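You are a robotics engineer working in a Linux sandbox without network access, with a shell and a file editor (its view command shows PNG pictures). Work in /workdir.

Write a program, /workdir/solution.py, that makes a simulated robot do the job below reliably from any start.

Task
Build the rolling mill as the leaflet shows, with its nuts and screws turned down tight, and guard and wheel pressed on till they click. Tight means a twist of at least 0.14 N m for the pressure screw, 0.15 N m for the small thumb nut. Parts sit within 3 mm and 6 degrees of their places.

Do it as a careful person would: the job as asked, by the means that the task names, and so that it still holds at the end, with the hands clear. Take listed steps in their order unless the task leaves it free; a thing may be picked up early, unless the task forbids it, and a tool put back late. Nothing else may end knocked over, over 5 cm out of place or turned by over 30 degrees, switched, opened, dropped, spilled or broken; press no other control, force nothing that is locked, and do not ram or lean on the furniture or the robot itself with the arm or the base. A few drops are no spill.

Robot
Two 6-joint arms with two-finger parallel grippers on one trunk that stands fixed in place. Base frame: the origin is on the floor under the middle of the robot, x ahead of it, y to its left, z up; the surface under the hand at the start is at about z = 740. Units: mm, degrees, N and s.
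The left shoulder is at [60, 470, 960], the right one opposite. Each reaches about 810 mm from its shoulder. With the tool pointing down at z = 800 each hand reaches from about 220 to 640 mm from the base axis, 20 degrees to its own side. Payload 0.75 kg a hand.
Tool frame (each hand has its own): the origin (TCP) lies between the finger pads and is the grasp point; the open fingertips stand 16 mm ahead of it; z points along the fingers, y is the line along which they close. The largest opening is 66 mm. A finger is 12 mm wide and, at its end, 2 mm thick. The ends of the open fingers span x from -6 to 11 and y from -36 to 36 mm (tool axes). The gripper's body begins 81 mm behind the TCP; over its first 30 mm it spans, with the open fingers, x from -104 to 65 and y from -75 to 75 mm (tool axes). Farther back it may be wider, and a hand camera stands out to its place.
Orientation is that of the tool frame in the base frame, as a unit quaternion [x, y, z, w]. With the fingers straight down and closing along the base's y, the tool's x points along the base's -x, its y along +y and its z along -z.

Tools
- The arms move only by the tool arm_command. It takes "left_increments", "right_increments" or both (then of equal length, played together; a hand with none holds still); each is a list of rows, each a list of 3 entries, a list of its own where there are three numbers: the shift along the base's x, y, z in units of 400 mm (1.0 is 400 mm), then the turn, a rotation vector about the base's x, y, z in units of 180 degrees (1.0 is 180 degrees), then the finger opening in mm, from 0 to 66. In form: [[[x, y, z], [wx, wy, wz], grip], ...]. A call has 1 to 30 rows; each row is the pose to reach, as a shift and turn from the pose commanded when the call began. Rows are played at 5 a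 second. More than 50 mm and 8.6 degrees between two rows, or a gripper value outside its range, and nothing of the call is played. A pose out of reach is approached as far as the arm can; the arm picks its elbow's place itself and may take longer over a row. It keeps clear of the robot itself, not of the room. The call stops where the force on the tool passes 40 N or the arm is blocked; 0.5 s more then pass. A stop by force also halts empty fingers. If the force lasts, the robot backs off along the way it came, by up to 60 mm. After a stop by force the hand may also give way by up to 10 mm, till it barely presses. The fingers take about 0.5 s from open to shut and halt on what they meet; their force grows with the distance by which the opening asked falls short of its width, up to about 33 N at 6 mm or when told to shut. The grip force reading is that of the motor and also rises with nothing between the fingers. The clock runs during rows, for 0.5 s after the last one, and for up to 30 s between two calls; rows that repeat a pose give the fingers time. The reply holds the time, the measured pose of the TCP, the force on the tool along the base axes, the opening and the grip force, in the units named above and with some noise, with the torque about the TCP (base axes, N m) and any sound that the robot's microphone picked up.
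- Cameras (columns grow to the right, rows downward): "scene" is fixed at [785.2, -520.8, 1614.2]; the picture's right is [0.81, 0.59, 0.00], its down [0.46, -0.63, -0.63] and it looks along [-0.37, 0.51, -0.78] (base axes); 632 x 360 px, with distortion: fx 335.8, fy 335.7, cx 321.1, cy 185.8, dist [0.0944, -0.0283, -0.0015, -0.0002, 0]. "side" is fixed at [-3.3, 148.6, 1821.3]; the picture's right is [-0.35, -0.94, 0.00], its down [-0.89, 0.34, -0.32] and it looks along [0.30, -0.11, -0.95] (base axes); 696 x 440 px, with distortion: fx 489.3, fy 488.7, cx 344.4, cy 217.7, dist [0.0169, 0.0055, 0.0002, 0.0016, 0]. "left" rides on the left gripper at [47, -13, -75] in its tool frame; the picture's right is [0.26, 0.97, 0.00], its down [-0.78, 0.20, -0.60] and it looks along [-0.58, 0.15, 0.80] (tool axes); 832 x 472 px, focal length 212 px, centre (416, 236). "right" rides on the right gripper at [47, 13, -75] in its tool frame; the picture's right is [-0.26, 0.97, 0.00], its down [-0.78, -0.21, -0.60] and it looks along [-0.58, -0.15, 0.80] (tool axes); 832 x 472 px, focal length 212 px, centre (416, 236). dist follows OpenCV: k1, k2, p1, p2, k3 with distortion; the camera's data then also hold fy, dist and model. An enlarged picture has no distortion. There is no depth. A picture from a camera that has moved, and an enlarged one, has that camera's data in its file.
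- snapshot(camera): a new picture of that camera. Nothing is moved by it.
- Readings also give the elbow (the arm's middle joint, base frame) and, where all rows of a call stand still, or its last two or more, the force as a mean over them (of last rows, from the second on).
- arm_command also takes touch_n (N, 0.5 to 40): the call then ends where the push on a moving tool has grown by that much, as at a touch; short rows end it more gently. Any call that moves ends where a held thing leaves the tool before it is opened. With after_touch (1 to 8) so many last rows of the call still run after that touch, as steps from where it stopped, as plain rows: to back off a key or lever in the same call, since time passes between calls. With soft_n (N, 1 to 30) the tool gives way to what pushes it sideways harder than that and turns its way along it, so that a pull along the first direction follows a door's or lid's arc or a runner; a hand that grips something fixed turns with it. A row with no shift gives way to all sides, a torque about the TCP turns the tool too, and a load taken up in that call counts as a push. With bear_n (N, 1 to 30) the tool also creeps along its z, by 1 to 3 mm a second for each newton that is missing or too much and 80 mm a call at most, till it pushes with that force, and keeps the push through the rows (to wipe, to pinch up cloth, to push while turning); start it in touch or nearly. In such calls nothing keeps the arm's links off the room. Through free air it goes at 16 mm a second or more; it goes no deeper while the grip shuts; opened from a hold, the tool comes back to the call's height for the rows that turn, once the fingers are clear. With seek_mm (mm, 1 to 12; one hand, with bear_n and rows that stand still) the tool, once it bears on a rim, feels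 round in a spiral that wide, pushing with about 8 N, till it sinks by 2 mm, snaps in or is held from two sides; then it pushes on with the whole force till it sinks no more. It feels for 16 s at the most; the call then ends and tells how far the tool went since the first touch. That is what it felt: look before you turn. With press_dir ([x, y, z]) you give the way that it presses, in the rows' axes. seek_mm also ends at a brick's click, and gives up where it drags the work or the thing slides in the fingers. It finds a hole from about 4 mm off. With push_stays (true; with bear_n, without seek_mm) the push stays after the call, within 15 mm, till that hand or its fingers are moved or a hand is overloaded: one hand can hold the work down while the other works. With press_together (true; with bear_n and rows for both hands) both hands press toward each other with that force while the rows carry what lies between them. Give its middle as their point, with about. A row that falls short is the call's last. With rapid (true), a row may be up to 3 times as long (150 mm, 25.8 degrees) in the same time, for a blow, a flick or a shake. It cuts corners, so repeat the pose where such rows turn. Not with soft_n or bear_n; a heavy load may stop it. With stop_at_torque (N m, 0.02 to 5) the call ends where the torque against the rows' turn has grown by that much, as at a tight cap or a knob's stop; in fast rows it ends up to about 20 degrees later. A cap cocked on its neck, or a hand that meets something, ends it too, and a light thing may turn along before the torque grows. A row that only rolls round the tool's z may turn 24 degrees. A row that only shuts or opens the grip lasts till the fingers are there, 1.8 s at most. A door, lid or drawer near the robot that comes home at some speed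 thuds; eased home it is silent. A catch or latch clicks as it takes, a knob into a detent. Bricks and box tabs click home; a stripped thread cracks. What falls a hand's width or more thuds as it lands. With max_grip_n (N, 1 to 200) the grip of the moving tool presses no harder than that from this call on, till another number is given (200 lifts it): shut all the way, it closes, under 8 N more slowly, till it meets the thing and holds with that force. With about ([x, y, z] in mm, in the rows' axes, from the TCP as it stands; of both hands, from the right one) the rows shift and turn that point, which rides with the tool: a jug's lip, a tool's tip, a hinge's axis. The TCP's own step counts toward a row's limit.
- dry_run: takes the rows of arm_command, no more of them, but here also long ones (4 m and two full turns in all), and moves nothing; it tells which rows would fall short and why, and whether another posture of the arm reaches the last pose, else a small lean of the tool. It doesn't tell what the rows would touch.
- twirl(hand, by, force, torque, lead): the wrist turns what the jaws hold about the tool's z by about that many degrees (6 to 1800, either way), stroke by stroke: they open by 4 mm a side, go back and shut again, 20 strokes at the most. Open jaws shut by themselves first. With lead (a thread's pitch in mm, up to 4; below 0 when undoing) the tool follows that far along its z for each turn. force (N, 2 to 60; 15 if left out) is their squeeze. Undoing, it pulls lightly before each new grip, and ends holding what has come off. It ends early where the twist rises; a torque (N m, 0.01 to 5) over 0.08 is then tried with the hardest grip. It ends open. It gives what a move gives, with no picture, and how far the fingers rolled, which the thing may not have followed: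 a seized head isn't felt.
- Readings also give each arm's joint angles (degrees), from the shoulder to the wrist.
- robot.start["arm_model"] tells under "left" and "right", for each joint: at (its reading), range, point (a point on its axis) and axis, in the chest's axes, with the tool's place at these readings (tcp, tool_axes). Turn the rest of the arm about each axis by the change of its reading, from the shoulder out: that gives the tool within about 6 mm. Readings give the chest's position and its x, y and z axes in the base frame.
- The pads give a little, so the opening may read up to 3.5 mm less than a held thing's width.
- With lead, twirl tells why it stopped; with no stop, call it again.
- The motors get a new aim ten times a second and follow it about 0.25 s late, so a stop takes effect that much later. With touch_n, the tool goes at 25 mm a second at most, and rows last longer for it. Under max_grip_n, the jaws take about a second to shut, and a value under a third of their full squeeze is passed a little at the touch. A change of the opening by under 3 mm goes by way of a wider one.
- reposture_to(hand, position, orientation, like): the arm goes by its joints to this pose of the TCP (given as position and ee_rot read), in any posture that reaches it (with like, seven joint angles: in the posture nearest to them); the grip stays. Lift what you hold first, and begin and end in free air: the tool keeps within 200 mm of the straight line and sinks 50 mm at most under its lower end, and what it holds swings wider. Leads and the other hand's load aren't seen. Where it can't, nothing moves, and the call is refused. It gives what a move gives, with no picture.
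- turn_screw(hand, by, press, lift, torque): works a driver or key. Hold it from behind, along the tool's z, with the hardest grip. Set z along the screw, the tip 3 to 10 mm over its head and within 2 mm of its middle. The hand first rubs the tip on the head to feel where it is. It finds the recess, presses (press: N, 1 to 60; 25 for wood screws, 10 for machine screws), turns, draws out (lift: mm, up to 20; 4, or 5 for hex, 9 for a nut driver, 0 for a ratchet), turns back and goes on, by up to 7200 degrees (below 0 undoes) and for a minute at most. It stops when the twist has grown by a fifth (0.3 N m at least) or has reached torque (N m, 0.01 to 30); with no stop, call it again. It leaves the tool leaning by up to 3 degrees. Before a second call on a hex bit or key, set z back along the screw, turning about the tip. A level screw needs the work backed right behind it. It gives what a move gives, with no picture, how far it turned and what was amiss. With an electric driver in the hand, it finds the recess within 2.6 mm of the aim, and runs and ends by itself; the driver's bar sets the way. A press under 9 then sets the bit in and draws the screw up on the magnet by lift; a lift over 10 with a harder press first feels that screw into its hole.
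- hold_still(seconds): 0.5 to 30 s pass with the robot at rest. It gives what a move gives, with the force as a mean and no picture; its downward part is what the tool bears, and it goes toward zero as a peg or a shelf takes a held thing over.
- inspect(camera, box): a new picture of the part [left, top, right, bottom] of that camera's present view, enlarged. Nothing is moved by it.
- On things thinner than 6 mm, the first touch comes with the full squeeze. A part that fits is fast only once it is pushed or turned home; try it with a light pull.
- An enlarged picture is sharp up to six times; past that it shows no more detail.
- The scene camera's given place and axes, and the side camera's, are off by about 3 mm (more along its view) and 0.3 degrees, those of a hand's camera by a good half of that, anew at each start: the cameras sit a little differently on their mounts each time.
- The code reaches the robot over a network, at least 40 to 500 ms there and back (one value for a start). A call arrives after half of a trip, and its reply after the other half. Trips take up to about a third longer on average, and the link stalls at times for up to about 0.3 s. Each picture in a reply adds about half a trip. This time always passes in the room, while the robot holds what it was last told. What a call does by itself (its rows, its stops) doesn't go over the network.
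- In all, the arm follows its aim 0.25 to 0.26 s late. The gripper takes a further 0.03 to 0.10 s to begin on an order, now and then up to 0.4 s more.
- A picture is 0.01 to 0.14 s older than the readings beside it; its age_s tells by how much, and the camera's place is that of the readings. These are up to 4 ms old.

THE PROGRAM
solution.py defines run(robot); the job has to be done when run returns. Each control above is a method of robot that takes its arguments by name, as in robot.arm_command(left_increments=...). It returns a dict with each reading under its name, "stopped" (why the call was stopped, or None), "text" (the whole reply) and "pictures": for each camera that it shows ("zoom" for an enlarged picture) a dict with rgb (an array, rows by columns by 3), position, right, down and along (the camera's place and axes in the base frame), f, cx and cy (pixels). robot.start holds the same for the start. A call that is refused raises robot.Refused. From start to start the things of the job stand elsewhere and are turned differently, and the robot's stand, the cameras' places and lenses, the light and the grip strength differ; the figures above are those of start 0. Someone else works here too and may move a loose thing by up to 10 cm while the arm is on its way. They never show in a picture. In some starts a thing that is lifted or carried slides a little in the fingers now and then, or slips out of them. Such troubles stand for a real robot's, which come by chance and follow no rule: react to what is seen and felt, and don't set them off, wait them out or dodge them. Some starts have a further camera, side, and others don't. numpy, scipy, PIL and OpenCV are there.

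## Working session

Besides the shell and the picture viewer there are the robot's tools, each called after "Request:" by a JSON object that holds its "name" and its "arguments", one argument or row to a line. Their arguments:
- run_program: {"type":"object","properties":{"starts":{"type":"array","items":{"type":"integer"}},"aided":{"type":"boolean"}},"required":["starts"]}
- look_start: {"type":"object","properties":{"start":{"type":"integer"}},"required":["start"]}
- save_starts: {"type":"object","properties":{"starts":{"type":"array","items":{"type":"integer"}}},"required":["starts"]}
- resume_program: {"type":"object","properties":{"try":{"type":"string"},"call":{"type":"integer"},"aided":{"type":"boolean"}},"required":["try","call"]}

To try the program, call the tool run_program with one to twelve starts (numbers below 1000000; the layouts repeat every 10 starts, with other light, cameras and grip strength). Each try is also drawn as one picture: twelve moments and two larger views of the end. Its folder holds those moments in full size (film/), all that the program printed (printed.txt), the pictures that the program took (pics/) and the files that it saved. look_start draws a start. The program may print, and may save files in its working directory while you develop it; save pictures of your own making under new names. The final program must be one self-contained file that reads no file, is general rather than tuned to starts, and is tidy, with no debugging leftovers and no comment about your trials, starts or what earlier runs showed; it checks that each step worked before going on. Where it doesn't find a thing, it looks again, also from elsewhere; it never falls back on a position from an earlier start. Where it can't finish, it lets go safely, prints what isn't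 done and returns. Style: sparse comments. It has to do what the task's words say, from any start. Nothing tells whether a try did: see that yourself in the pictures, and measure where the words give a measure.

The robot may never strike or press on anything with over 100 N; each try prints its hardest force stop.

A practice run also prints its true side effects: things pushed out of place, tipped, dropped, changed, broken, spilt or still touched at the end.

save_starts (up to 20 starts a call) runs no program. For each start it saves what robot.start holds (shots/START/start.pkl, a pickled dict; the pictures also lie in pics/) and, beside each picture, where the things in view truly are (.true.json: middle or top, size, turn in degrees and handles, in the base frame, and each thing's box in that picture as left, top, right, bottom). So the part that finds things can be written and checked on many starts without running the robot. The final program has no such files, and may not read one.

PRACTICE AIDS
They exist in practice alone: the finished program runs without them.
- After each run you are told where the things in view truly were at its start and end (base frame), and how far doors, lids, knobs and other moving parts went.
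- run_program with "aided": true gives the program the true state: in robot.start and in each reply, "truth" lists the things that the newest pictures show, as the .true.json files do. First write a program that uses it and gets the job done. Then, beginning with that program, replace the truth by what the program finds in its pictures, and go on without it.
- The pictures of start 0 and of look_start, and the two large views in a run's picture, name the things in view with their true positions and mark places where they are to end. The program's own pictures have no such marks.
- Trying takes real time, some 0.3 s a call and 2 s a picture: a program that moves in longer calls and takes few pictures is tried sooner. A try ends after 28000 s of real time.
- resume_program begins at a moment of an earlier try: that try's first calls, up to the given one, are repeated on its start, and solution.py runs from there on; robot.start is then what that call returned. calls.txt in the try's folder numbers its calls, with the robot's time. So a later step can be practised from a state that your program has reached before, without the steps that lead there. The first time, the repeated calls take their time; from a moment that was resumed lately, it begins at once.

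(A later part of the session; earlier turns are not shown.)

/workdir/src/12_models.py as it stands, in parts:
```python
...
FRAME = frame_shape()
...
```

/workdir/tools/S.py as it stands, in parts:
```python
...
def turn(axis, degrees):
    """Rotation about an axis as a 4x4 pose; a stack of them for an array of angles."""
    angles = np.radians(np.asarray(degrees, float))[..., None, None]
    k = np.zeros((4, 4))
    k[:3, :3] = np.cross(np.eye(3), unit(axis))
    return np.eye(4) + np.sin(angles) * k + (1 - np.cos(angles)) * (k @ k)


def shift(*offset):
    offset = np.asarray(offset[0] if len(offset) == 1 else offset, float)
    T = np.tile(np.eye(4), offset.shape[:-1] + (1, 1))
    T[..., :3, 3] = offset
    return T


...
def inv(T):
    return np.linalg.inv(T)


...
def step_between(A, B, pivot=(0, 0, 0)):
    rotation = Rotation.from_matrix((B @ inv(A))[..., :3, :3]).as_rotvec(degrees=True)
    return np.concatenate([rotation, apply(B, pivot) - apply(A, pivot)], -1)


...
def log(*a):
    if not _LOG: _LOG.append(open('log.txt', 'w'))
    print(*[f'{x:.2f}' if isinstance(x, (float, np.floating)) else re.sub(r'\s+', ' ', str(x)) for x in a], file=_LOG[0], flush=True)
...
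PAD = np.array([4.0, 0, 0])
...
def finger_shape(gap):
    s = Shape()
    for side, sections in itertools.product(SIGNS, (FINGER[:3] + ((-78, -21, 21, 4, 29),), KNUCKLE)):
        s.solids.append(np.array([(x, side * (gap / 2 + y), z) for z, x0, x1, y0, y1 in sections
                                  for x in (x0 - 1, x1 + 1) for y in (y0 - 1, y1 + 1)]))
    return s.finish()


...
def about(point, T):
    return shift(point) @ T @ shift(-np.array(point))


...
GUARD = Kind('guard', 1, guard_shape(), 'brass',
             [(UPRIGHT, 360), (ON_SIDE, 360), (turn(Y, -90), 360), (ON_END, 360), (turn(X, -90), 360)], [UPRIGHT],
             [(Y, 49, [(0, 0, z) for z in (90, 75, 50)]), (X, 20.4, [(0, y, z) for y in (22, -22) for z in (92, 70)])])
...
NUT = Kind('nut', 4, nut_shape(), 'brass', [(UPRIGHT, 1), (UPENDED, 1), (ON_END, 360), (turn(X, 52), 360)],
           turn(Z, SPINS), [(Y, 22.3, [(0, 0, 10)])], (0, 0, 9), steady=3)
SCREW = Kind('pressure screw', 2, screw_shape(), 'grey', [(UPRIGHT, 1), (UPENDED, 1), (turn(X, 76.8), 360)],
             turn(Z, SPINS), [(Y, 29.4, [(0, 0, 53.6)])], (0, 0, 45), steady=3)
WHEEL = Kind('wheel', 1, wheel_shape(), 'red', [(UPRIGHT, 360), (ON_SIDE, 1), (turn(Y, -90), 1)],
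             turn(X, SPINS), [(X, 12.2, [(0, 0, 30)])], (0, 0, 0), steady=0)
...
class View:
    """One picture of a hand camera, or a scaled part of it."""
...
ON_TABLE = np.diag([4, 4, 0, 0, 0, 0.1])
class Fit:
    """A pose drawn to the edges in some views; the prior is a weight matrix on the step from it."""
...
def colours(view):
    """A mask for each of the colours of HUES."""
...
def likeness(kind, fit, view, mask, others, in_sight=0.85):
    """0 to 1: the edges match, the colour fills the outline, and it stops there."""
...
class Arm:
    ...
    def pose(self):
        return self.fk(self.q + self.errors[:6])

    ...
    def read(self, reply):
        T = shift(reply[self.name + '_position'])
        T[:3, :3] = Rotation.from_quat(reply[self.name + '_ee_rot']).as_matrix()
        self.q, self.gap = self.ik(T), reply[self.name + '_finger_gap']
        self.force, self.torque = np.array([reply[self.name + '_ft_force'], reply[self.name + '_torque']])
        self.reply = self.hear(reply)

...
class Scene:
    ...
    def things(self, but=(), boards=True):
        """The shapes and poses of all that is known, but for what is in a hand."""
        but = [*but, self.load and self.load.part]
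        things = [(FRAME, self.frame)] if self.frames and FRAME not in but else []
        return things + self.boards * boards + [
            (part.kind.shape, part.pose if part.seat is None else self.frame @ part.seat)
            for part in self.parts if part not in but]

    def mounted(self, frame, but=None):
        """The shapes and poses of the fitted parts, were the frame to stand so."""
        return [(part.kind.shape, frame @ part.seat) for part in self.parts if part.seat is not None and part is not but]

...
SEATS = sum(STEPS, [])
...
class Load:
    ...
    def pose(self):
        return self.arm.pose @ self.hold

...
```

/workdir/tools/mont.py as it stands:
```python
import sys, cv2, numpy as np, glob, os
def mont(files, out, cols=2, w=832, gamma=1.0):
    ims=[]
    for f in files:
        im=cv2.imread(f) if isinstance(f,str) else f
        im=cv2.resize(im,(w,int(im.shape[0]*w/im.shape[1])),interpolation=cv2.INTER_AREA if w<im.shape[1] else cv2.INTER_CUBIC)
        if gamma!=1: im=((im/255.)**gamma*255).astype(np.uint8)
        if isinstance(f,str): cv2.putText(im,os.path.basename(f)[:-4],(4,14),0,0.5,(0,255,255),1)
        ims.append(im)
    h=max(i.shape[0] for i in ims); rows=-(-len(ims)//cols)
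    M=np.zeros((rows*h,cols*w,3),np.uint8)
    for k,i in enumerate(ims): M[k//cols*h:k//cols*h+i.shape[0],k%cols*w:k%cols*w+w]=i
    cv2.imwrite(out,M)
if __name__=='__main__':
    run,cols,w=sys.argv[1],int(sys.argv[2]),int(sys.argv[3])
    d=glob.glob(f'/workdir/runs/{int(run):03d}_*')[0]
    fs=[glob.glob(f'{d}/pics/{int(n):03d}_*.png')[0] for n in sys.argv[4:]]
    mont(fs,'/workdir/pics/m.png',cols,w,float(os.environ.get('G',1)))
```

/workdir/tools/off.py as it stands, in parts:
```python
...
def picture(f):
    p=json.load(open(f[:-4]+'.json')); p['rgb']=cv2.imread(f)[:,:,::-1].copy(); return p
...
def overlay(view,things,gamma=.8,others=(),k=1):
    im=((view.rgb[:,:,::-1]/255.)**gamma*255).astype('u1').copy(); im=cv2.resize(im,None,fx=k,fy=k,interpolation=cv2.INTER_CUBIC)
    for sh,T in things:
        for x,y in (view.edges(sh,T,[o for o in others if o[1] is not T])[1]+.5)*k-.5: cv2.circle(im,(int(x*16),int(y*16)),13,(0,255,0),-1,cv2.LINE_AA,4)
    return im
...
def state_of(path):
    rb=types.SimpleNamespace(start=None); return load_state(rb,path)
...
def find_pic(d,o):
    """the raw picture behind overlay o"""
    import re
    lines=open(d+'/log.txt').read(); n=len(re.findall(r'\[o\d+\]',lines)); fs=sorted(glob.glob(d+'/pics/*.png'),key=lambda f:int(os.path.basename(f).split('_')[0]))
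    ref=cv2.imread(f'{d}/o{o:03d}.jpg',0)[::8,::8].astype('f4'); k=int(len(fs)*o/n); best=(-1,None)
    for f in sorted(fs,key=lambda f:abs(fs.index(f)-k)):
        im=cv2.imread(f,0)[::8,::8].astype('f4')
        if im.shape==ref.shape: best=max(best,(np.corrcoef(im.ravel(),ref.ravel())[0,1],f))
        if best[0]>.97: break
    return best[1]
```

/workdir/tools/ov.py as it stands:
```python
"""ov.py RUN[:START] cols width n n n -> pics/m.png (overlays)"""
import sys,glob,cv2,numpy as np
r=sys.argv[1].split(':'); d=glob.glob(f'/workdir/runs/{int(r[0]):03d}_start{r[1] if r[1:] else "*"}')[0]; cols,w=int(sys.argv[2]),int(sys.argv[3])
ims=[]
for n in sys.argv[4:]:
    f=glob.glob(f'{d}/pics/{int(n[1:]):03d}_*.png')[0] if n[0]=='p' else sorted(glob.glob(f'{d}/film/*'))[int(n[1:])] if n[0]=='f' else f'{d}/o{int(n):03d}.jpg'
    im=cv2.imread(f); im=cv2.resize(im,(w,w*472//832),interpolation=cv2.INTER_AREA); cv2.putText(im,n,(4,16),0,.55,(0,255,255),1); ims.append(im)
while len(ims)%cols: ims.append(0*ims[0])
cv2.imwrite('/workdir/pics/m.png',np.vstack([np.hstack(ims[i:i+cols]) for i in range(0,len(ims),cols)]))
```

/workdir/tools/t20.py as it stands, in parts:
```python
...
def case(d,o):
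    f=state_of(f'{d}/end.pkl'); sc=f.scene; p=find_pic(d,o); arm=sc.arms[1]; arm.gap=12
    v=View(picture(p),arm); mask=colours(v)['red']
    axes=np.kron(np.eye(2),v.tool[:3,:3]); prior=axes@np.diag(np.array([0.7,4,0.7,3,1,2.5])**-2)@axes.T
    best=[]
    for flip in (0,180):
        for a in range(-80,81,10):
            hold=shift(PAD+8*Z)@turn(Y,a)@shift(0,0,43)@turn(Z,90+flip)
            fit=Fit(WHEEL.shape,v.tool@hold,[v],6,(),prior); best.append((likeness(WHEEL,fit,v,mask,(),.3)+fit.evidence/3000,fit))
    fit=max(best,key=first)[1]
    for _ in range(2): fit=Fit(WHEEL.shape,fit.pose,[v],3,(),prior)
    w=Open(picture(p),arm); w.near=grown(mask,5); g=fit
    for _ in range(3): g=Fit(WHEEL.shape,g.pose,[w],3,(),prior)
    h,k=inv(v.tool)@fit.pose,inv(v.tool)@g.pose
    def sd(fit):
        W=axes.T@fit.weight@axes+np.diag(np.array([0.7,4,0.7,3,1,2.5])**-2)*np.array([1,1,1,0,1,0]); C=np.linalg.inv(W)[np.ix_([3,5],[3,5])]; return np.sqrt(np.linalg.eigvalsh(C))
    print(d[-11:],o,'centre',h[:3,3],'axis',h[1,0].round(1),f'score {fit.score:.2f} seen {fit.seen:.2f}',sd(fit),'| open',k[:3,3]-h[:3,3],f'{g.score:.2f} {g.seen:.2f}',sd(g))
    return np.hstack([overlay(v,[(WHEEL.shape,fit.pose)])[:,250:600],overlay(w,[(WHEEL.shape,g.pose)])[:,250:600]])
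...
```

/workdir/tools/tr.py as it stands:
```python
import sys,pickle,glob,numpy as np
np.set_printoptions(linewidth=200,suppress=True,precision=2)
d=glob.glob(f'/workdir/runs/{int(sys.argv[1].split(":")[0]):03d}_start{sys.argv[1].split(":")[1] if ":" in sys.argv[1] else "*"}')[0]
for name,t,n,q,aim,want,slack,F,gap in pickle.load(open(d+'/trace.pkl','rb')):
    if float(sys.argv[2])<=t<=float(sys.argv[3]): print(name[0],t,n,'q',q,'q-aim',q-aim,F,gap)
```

View /workdir/pics/m.png

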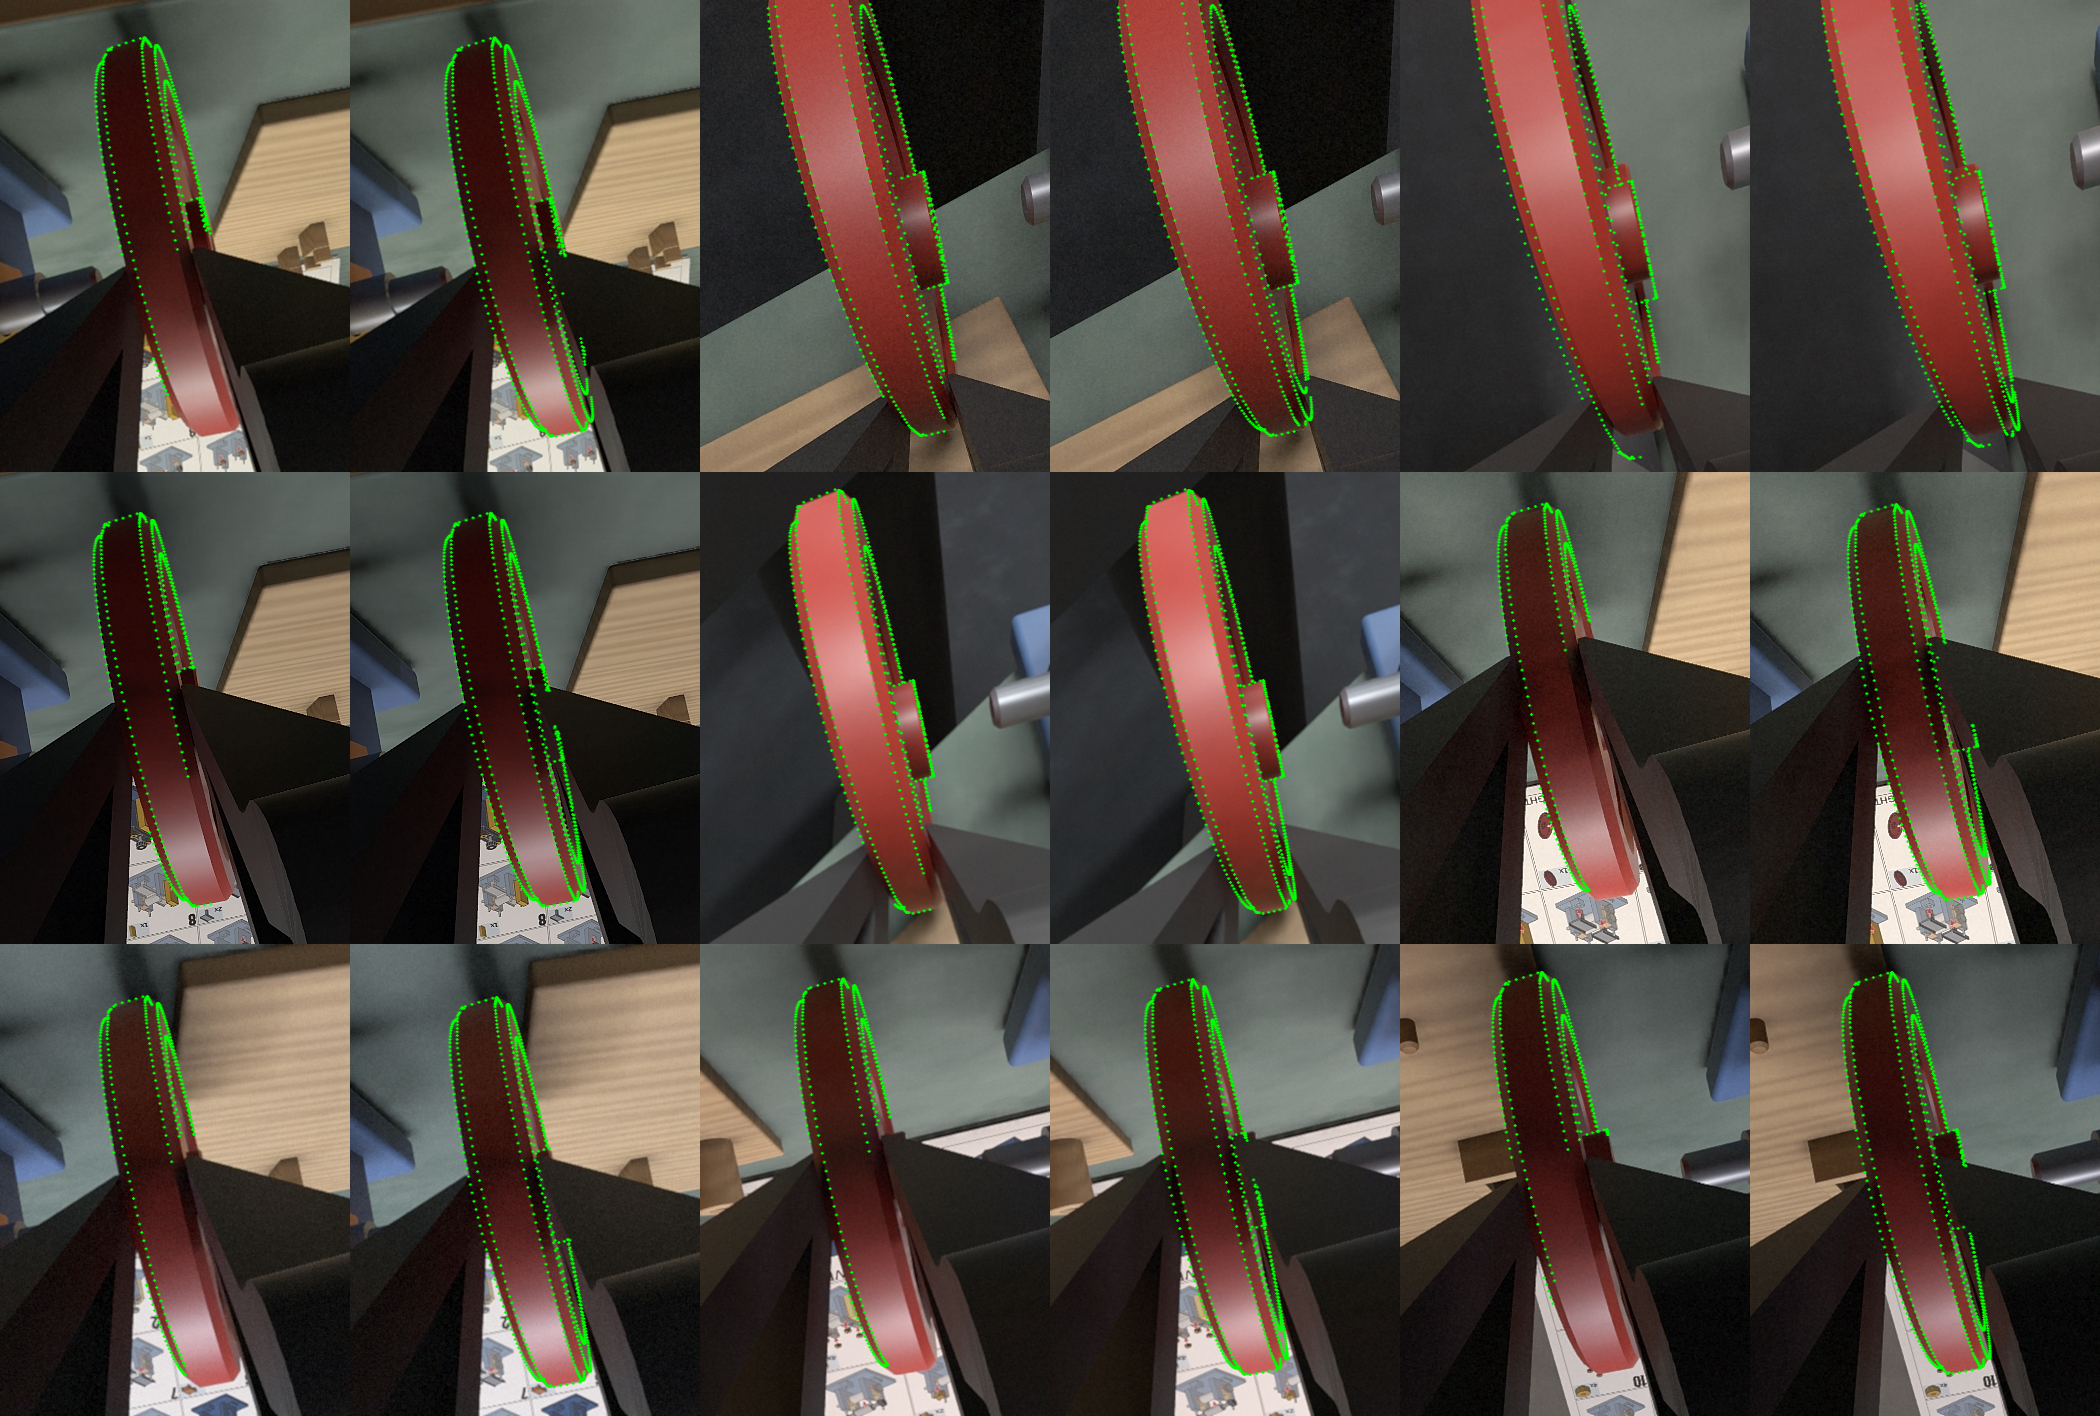

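```bash
cd /workdir && grep -n "118[0-9]\.\|117[5-9]\." runs/041_start54/calls.txt | cut -c1-260 | head -20; grep -a -c "heard: pop" runs/0[34]*/log.txt | grep -v ":0"; G='creep\|righted\|home' tools/P 41 54 755 780; python3 tools/ov.py 41:54 3 640 133 135 136 137 138 f11
```

```text
781:781 1175.1 s inspect
782:782 1176.5 s arm_command
783:783 1177.6 s arm_command
784:784 1178.7 s arm_command
785:785 1180.6 s arm_command
786:786 1180.8 s inspect
787:787 1182.9 s arm_command
788:788 1184.0 s arm_command
789:789 1186.3 s arm_command
790:790 1187.4 s arm_command
791:791 1187.5 s snapshot
792:792 1187.8 s inspect
793:793 1188.4 s inspect
runs/036_start30/log.txt:1
runs/039_start43/log.txt:2
runs/039_start47/log.txt:3
runs/039_start48/log.txt:4
runs/041_start54/log.txt:1
 within guard in 9.77 short 0.23 < 3.40 aside 0.82 [0.61 0.56 0.22] [-5.8 4.8 5.5] False
SOUND 1076.30 heard: snap
 snapped True [-0.26 0.2 -0.11 -0.38 -0.29 -1.05] [-14.7 12.1 6.5]
DONE 10 guard 1082.20
route yoke 0.83 right seat 1023.30
 examine yoke 0.78 [0.81 0.92 0. 1.] [-0.97 0.26 -0. 1.78 1.49 2.72]
```

View /workdir/pics/m.png

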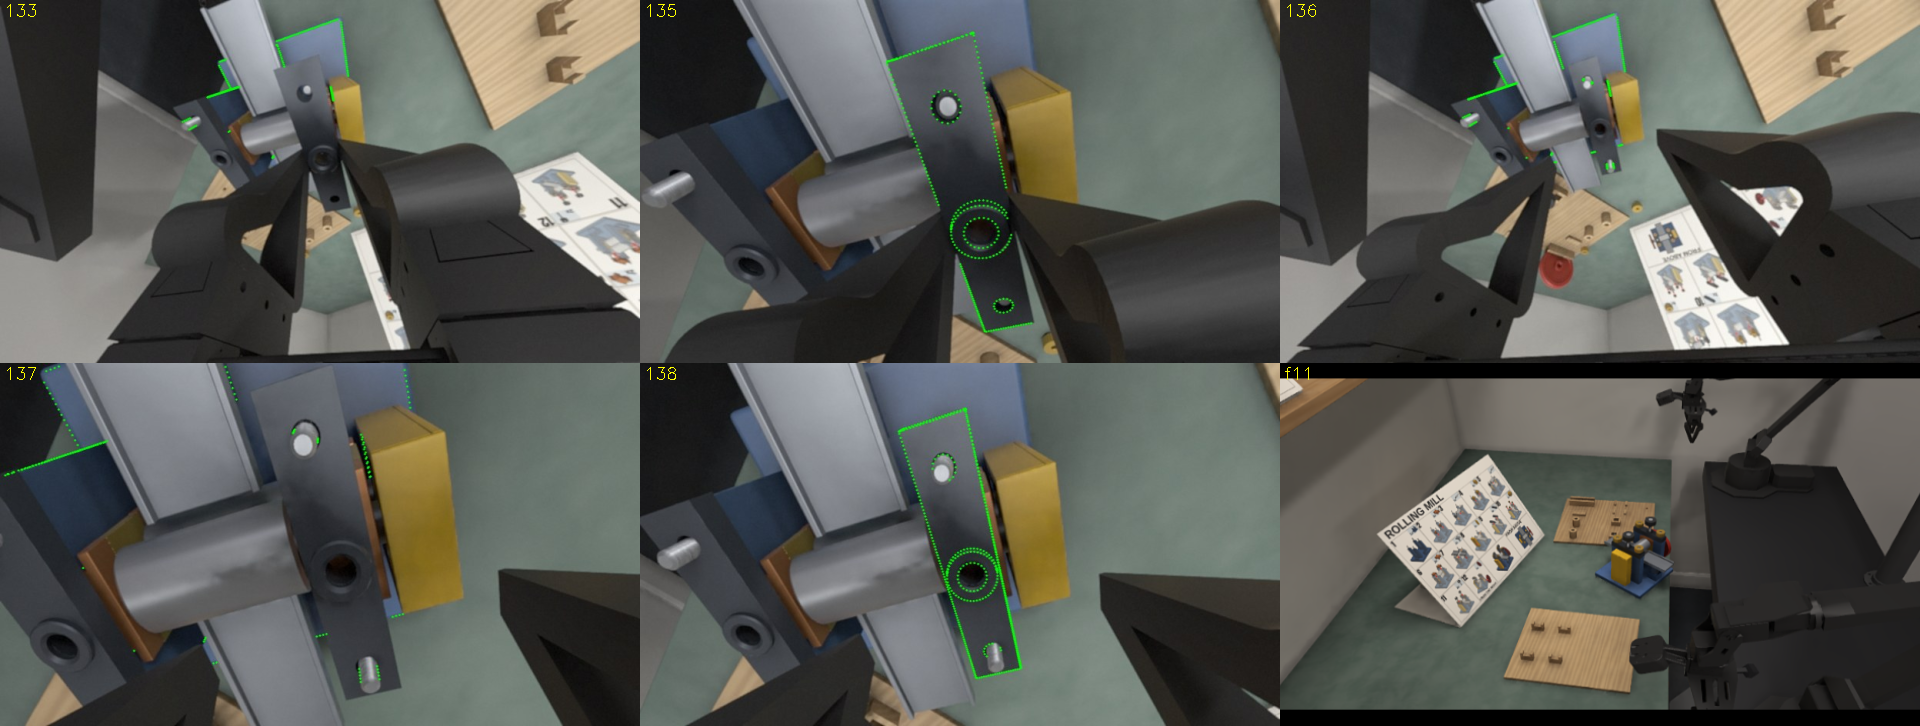

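```bash
cd /workdir && for r in 036_start30 039_start43 039_start47 039_start48; do echo == $r; grep -a -B4 -A1 "heard: pop" runs/$r/log.txt | grep -av "creep\|righted" | sed 's/\[o[0-9]*\]//g; s/  */ /g' | cut -c1-150 | head -14; done; grep -n "def guard_shape" -A14 src/12_models.py; cd tools; cat > t21.py <<'EOT'
from off import *
def pics(d): return sorted(glob.glob(d+'/pics/*.png'),key=lambda f:int(os.path.basename(f).split('_')[0]))
d='/workdir/runs/041_start54'; f=state_of(d+'/end.pkl'); sc=f.scene; fs=pics(d); seat=SEATS[10]; import re
txt=open(d+'/log.txt').read()
for m in list(re.finditer(r'  frame .*\n *\[o(\d+)\]',txt)):
    o=int(m[1])
    if not 118<o<230: continue
    p=find_pic(d,o); k=fs.index(p); arm=sc.arms['right' in p]; arm.gap=66 if 'gauge' in txt[m.end():m.end()+60] else 20
    if arm.gap<60: continue
    views=[View(picture(q),arm) for q in fs[k:k+2]]
    others=[t for t in sc.things(but=[FRAME],boards=False) if t[0] not in (WHEEL.shape,NUT.shape,SCREW.shape)]
    fit=Fit(FRAME,sc.frame,views[:1],6,others,ON_TABLE); fit=Fit(FRAME,fit.pose,views,1.5,others,ON_TABLE)
    oth=[(FRAME,fit.pose)]+[t for t in sc.mounted(fit.pose) if t[0] not in (WHEEL.shape,GUARD.shape,NUT.shape,SCREW.shape)]
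    g=max((Fit(GUARD.shape,fit.pose@shift(0,0,h)@seat.pose,views,3,oth) for h in (0,3,6)),key=lambda g:g.score)
    print(o,arm.name,f'frame {fit.score:.2f} guard {g.score:.2f} {g.seen:.2f}',step_between(seat.pose,inv(fit.pose)@g.pose,(0,0,96)))
EOT
python3 t21.py
```

```text
== 036_start30
 engage guard before [ 0.18 -0.02 0.33 -1.98 0.3 11.11] in 9.35 of 9 [ 0.3 -0.22 0.12 0.39 -0.6 0.69] [ 0.7 -0.5 3.7]
SOUND 1408.30 heard: snap
 press [ 0.46 -0.16 0.06 0.5 -0.57 2.99] [-0.4 -3.7 7.8] 48.30
 in guard early 0.00 short -1.13 [ 0.36 -0.08 0.01 0.5 -0.16 -1.13] [ 6.5 7.6 -11.9] True
SOUND 1411.10 heard: pop
DONE 10 guard 1415.60
== 039_start43
 held guard 0.95 0.81 [-0.21 -0.5 0. 0.27 0.05 -0.42] 48.40
 
SOUND 1077.20 heard: snap
 in guard early 0.00 short -0.97 [-0.19 0.15 -0.26 0.83 -1.73 -0.93] [-2.5 0. -2.8] True
SOUND 1079.20 heard: pop
UNSEAT guard
--
SOUND 1104.10 heard: snap
 gap 48.70 [-11.6 -7.2 3.3]
SOUND 1107.70 heard: pop
== 039_start47
 
SOUND 1134.40 heard: snap
 press [-0.34 -0.04 0.26 0.86 -0.1 3.16] [-5.6 7.6 8.5] 48.50
 in guard early 0.00 short -1.00 [-0.29 0.15 0.04 0.35 -0.15 -1. ] [ 3.3 -4.7 -8.9] True
SOUND 1137.20 heard: pop
UNSEAT guard
--
SOUND 1165.10 heard: snap
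 gap 48.50 [-8.9 3.5 4.2]
SOUND 1169.10 heard: pop
--
 press [-0.77 -0.25 0.43 0.97 -2.02 9.22] [-13.7 12.6 20.4] 48.50
 press [-0.77 -0.3 0.28 0.98 -2.61 10.61] [-14.3 12.9 21.5] 48.50
 press [-1.03 -0.49 0.27 1.23 -3.83 10.13] [-9.2 8.8 20.7] 48.50
== 039_start48
 held guard 0.98 0.84 [ 0.07 -0.03 0.02 0.18 -0.04 -0.32] 48.60
 
SOUND 1162.70 heard: snap
SOUND 1163.90 heard: pop
 in guard early 0.00 short -0.46 [-0.05 0.6 -0.03 -0.94 0.25 -0.47] [-1.3 -1.7 -3.1] False
--
 press [-0.31 -0.23 -0.23 0.1 -0.41 11.19] [-5. 7.7 20.4] 48.60
 press [-0.48 -0.19 -0.17 0.25 -0.51 12.85] [ 1.5 1.4 22.5] 48.60
 press [-0.58 -0.26 -0.17 0.23 -0.63 14.65] [-0.3 4.3 24.7] 48.60
 press [-0.58 -0.25 -0.17 0.23 -0.53 16.25] [-2.1 4.8 24.7] 48.60
SOUND 1258.90 heard: pop
 in guard early 0.00 short -0.07 [-0.57 0.33 -0.19 -0.42 -0.59 -0.07] [-0.6 -0.3 -5.2] False
--
 press [-0.92 0.05 -0.57 -0.34 -2.52 11.6 ] [-20.4 23.5 22.6] 48.60
58:def guard_shape():
59-    s = Shape()
60-    s.block((-10.2, -7.2), 21.6, (0, 98))
61-    s.block(10.2, 24.5, (98, 101))
62-    for a in SIGNS:
63-        s.block(10.2, (a * 21.6, a * 24.5), (0, 98))
64-    return s.finish(1.5)
65-
66-
67-def yoke_shape():
68-    s = Shape()
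69-    s.block(10, 46, (0, 14))
70-    s.rod(Z, (14, 17.5), 9)
71-    s.ring((0, 0, 17.5), Z, 5.2)
72-    for y, z in itertools.product((-34, 34), (0, 14)):
```

```bash
cd /workdir/tools; sed -i "s/r'  frame /r' frame /" t21.py; python3 t21.py; cd ..; python3 tools/tr.py 41:54 1180 1188
```

```text
125 right frame 0.77 guard 0.00 0.00 [-0.  0. -0.  0. -0.  0.]
136 right frame 0.68 guard 0.88 0.91 [-0.41  0.48  0.24 -0.24  0.1   1.25]
156 right frame 0.64 guard 0.72 0.05 [-2.78 -0.25 -2.9  -0.39 -0.05  0.  ]
173 right frame 0.68 guard 0.86 0.10 [ 1.79  2.72 -3.56  2.66 -1.2   3.04]
188 right frame 0.79 guard 0.82 0.28 [ 0.41  0.    0.13 -0.09 -0.3   3.07]
191 right frame 0.70 guard 0.85 0.32 [ 0.09 -0.09 -0.4  -0.35 -0.33  0.44]
208 right frame 0.79 guard 0.64 0.21 [ 0.07  0.24 -0.08 -0.82  0.11 -1.01]
211 right frame 0.68 guard 0.76 0.23 [-0.21 -0.21  0.26 -0.83 -0.57 -0.33]
219 right frame 0.66 guard 0.97 0.10 [-0.26  4.42  0.03  9.64 -2.32 10.94]
227 right frame 0.80 guard 0.45 0.34 [-0.17  4.76  0.4  -1.59 -0.08 -1.29]
r 1180.6 6 q [50.16 42.61 57.17  2.71 81.55 85.87] q-aim [ 0.02 -0.12  0.77 -0.05 -0.23 -0.12] [4.  4.6 2.6] 19.5
r 1182.9 6 q [50.17 43.44 58.66  2.63 79.17 86.26] q-aim [ 0.07 -0.19  0.32 -0.11  0.23  0.2 ] [ 9.9 11.5 13.2] 19.5
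r 1184.0 1 q [50.16 43.34 59.16  2.61 78.52 86.23] q-aim [ 0.06 -0.29  0.82 -0.13 -0.43  0.18] [4.  5.2 7.3] 32.5
r 1186.3 8 q [50.28 41.52 53.11  2.41 86.45 86.11] q-aim [ 0.1   2.19  1.33 -0.4  -0.49  0.47] [-2.5 -4.4 -7.4] 32.5
r 1187.4 1 q [50.24 41.42 53.07  2.7  86.49 85.69] q-aim [ 0.06  2.08  1.29 -0.11 -0.46  0.05] [-3.2 -4.3 -7.6] 66.0
```

```bash
cd /workdir && grep -n "clicked" src/*.py | cut -c1-170; cd tools; cat > t22.py <<'EOT'
"""Load.measure on recorded pictures of the held wheel"""
from off import *
import re
def pics(d): return sorted(glob.glob(d+'/pics/*.png'),key=lambda f:int(os.path.basename(f).split('_')[0]))
def measure(v,hold,widen,arcs):
    v.fingers=finger_shape(12+widen); mask=colours(v)['red']
    axes=np.kron(np.eye(2),v.tool[:3,:3]); prior=axes@np.diag(np.array([0.7,4,0.7,3,1,2.5])**-2)@axes.T
    fit=Fit(WHEEL.shape,v.tool@hold,[v],4,(),prior)
    slips=itertools.product((0,9,-9,20,-20),((0,0),(0,6),(0,11),(0,-5),(6,2),(-6,2)))
    fits=[fit]+[Fit(WHEEL.shape,v.tool@shift(x,0,z)@about(PAD+8*Z,turn(Y,s))@hold,[v],5,(),prior) for s,(x,z) in slips]
    ins=.8*max(fit.seen,.1); fit=max(fits,key=lambda f:likeness(WHEEL,f,v,mask,(),ins)+.02*(f is fits[0]))
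    if arcs: fit=Fit(WHEEL.shape,fit.pose,[v],2,(),prior)
    return fit
ims=[]
for r,os_,c,ax in (('041_start56',(192,195,196,197,200,201,205,206),(-16,0,51),1),('041_start55',(190,193,194,195),(-23,0,46),1),('039_start43',(239,242,243,244),(-8,0,55),1)):
    d='/workdir/runs/'+r; f=state_of(f'{d}/end.pkl'); arm=f.scene.arms[1]; arm.gap=12; ps=[find_pic(d,o) for o in os_]
    for widen in (0,4,8):
        hold=shift(c)@turn(Z,90*ax); out=[]
        for o,p in zip(os_,ps):
            v=View(picture(p),arm); fit=measure(v,hold,widen,widen); hold=inv(v.tool)@fit.pose; out.append(f'{o}: {hold[0,3]:.1f},{hold[2,3]:.1f} {fit.score:.2f}')
            if widen==4 : ims.append(overlay(v,[(WHEEL.shape,fit.pose)])[:,300:560])
        print(r[-2:],widen,' | '.join(out))
cv2.imwrite('/workdir/pics/m.png',np.vstack([np.hstack(ims[i:i+8]) for i in (0,8)]))
EOT
python3 t22.py
```

```text
src/30_arm.py:59:        self.errors, self.clicked, self.adrift = np.zeros(12), False, False
src/30_arm.py:144:            self.clicked = sound != 'pop'
src/30_arm.py:280:            if self.clicked or self.gap > gap + 1 or not self.line(shift(2 * way) @ self.goal, 2.1, rest=1):
src/30_arm.py:283:        return self.clicked
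src/60_work.py:59:        self.frame, self.arm.clicked = load.scene.sight_frame(load.arm, mouth), False
src/60_work.py:64:        """Whether the part has clicked home or is that near its place, along its way and across it."""
src/60_work.py:66:        log('  within', self.seat.kind.name, 'in', self.seat.entry - gap @ self.way, 'short', gap @ self.way, '<', short, 'aside', norm(np.cross(gap, se
src/60_work.py:67:        return self.arm.clicked or gap @ self.way < short and norm(np.cross(gap, self.way)) < aside
src/60_work.py:90:        return seat.kind is GUARD or (self.load.measure() or arm.clicked) and self.within(short)
src/60_work.py:99:            log('  snapped', arm.clicked, step_between(self.tool, arm.pose, self.foot), arm.force)  # DEV
src/60_work.py:100:            return arm.clicked or kind is WHEEL and self.load.measure() and self.within(leeway, 2.5)
src/60_work.py:115:        self.planner, self.fitted, self.clicked, self.hauls = Planner(self.scene), {}, False, 0
src/60_work.py:231:        part.seat, part.quality, self.fitted[seat], self.clicked = seat.pose @ twin, 2, part, arm.clicked
src/60_work.py:234:        if kind is GUARD and not arm.clicked:
src/60_work.py:350:            tool, way, arm.clicked = frame @ pushes[k], frame[:3, :3] @ seat.way, False
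src/60_work.py:354:            log('  pressed', step_between(tool, arm.pose), arm.force, arm.clicked)  # DEV
src/60_work.py:356:            if arm.clicked:
src/60_work.py:480:        elif not self.clicked:
56 0 192: -18.7,51.8 0.75 | 195: -19.4,55.0 0.56 | 196: -18.3,57.9 0.59 | 197: -18.4,57.0 0.59 | 200: -18.2,57.8 0.43 | 201: -13.3,59.3 0.58 | 205: -14.2,61.8 0.45 | 206: -9.5,59.2 0.59
56 4 192: -18.6,50.5 0.74 | 195: -19.6,53.9 0.57 | 196: -19.4,52.2 0.62 | 197: -19.5,53.5 0.61 | 200: -20.7,53.9 0.49 | 201: -14.3,56.6 0.59 | 205: -16.2,58.4 0.48 | 206: -9.5,58.4 0.59
56 8 192: -18.6,50.4 0.69 | 195: -20.1,53.0 0.56 | 196: -17.0,51.3 0.72 | 197: -17.1,51.4 0.69 | 200: -18.5,54.1 0.58 | 201: -12.7,53.1 0.70 | 205: -13.0,55.4 0.55 | 206: -8.2,54.7 0.71
55 0 190: -22.1,46.4 0.79 | 193: -21.0,46.5 0.48 | 194: -16.3,49.6 0.79 | 195: -16.3,49.7 0.79
55 4 190: -22.0,45.4 0.80 | 193: -20.6,48.8 0.57 | 194: -16.3,49.6 0.80 | 195: -16.3,49.6 0.80
55 8 190: -22.0,45.5 0.78 | 193: -22.0,49.3 0.60 | 194: -16.4,49.7 0.78 | 195: -16.4,49.7 0.78
43 0 239: -7.9,55.7 0.75 | 242: -4.9,56.4 0.55 | 243: 5.7,57.8 0.72 | 244: 7.7,57.6 0.73
43 4 239: -7.9,55.1 0.76 | 242: -4.1,59.0 0.58 | 243: 5.7,57.5 0.73 | 244: 7.7,57.6 0.74
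43 8 239: -7.9,55.2 0.78 | 242: -4.5,58.0 0.60 | 243: 5.7,57.6 0.74 | 244: 7.7,57.7 0.75
```

View /workdir/pics/m.png

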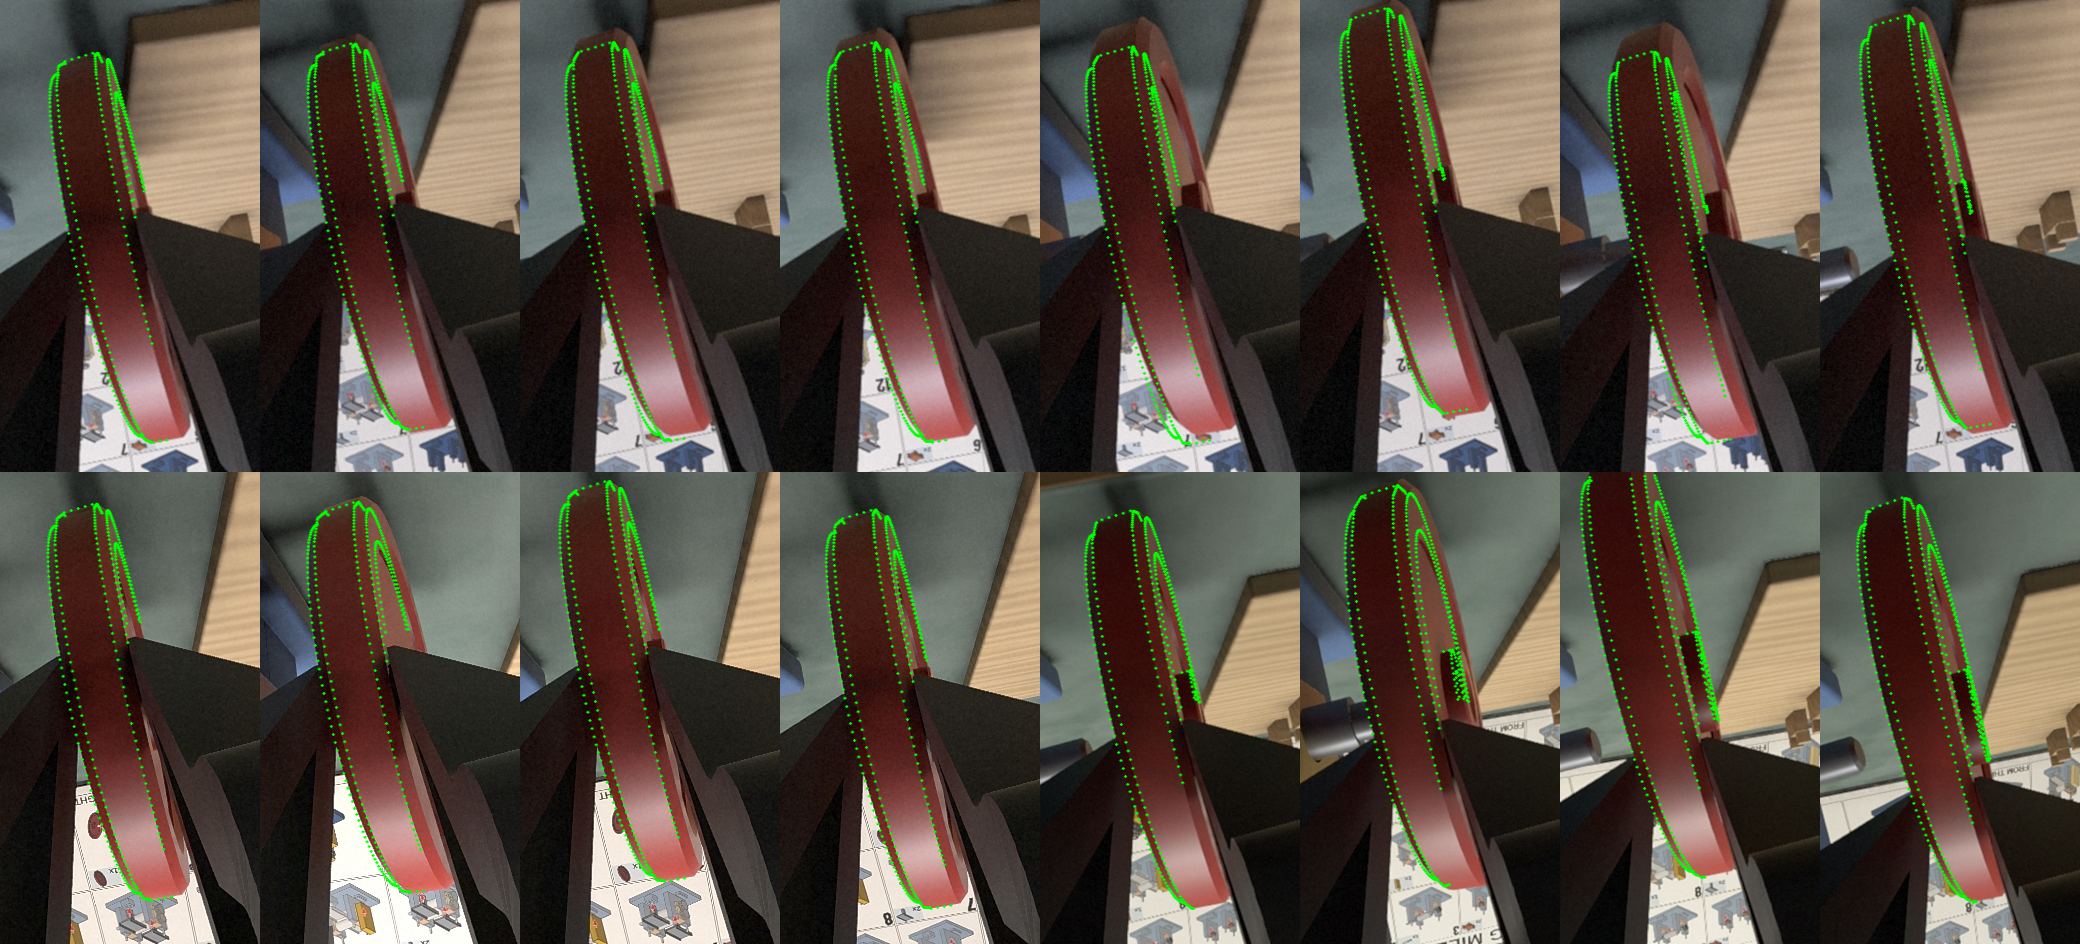

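```bash
cd /workdir/tools; python3 - <<'EOT'
s=open('t22.py').read()
s=s.replace("np.array([0.7,4,0.7,3,1,2.5])","np.array([arcs,4,arcs,3,1 if arcs<1 else 2,2.5])").replace("for widen in (0,4,8):","for widen,sd in ((8,.7),(8,2),(12,2),(8,4)):").replace("measure(v,hold,widen,widen)","measure(v,hold,widen,sd)").replace("if widen==4 :","if (widen,sd)==(8,2):").replace("print(r[-2:],widen,","print(r[-2:],widen,sd,").replace("{hold[2,3]:.1f} {fit.score:.2f}","{hold[2,3]:.1f} t{57*hold[0,0]:.1f},{57*hold[2,0]:.1f} {fit.score:.2f}")
open('t22.py','w').write(s)
EOT
python3 t22.py
```

```text
56 8 0.7 192: -18.6,50.4 t-0.2,0.5 0.69 | 195: -20.1,53.0 t0.6,-0.1 0.56 | 196: -17.0,51.3 t0.5,-1.4 0.72 | 197: -17.1,51.4 t0.5,-1.4 0.69 | 200: -18.5,54.1 t1.6,-2.1 0.58 | 201: -12.7,53.1 t0.3,-1.3 0.70 | 205: -13.0,55.4 t1.0,-2.4 0.55 | 206: -8.2,54.7 t0.3,-1.1 0.71
56 8 2 192: -18.6,50.4 t-0.2,0.5 0.69 | 195: -19.7,52.8 t0.6,-0.1 0.54 | 196: -16.9,51.3 t0.4,-1.4 0.71 | 197: -16.8,51.4 t0.4,-1.3 0.68 | 200: -15.8,51.8 t1.7,-3.7 0.72 | 201: -12.7,53.1 t0.3,-1.3 0.70 | 205: -11.4,56.0 t1.1,-4.2 0.66 | 206: -8.2,54.7 t0.3,-1.1 0.71
56 12 2 192: -18.6,50.4 t-0.2,0.5 0.63 | 195: -19.8,53.2 t0.4,0.4 0.48 | 196: -19.3,51.8 t0.2,0.7 0.50 | 197: -19.9,54.1 t0.4,0.6 0.49 | 200: -21.0,56.7 t0.7,2.5 0.41 | 201: -14.8,54.8 t-0.1,0.8 0.50 | 205: -20.0,54.6 t0.9,1.8 0.41 | 206: -10.6,57.2 t0.1,1.0 0.51
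56 8 4 192: -18.6,50.4 t-0.2,0.5 0.69 | 195: -19.7,52.8 t0.6,-0.1 0.54 | 196: -16.9,51.2 t0.4,-1.4 0.71 | 197: -16.8,51.4 t0.4,-1.3 0.68 | 200: -15.8,51.7 t1.7,-3.7 0.72 | 201: -12.7,53.1 t0.3,-1.3 0.69 | 205: -11.3,53.3 t1.4,-4.0 0.70 | 206: -8.2,54.6 t0.3,-1.1 0.71
55 8 0.7 190: -22.0,45.5 t0.3,-0.3 0.78 | 193: -22.0,49.3 t2.1,-2.5 0.60 | 194: -16.4,49.7 t0.0,-0.6 0.78 | 195: -16.4,49.7 t0.0,-0.6 0.78
55 8 2 190: -22.0,45.4 t0.2,-0.3 0.79 | 193: -22.2,49.5 t2.5,-2.9 0.61 | 194: -16.4,49.6 t0.0,-0.6 0.78 | 195: -16.4,49.7 t0.0,-0.6 0.78
55 12 2 190: -23.9,47.3 t-0.9,1.7 0.64 | 193: -26.0,39.9 t-0.9,3.0 0.48 | 194: -18.6,47.7 t0.0,1.1 0.55 | 195: -18.7,48.9 t-0.0,1.0 0.59
55 8 4 190: -22.0,45.4 t0.2,-0.3 0.79 | 193: -22.2,49.5 t2.5,-2.9 0.61 | 194: -16.4,49.6 t0.0,-0.6 0.78 | 195: -16.4,49.7 t0.0,-0.6 0.78
43 8 0.7 239: -7.9,55.2 t-0.1,-0.2 0.78 | 242: -4.5,58.0 t-0.1,-2.9 0.60 | 243: 5.7,57.6 t0.0,-0.4 0.74 | 244: 7.7,57.7 t0.1,-0.3 0.75
43 8 2 239: -7.9,55.2 t-0.1,-0.2 0.78 | 242: -4.7,58.2 t0.0,-3.0 0.61 | 243: 5.7,57.6 t0.0,-0.4 0.74 | 244: 7.7,57.6 t0.1,-0.3 0.74
43 12 2 239: -7.9,55.4 t-0.2,-0.2 0.65 | 242: -4.8,58.4 t-0.0,-3.0 0.57 | 243: 5.7,57.6 t0.0,-0.4 0.66 | 244: 7.7,57.6 t0.0,-0.3 0.68
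43 8 4 239: -7.9,55.2 t-0.1,-0.2 0.77 | 242: -4.8,58.2 t0.0,-3.0 0.61 | 243: 5.8,57.6 t0.0,-0.5 0.74 | 244: 7.7,57.6 t0.1,-0.3 0.74
```

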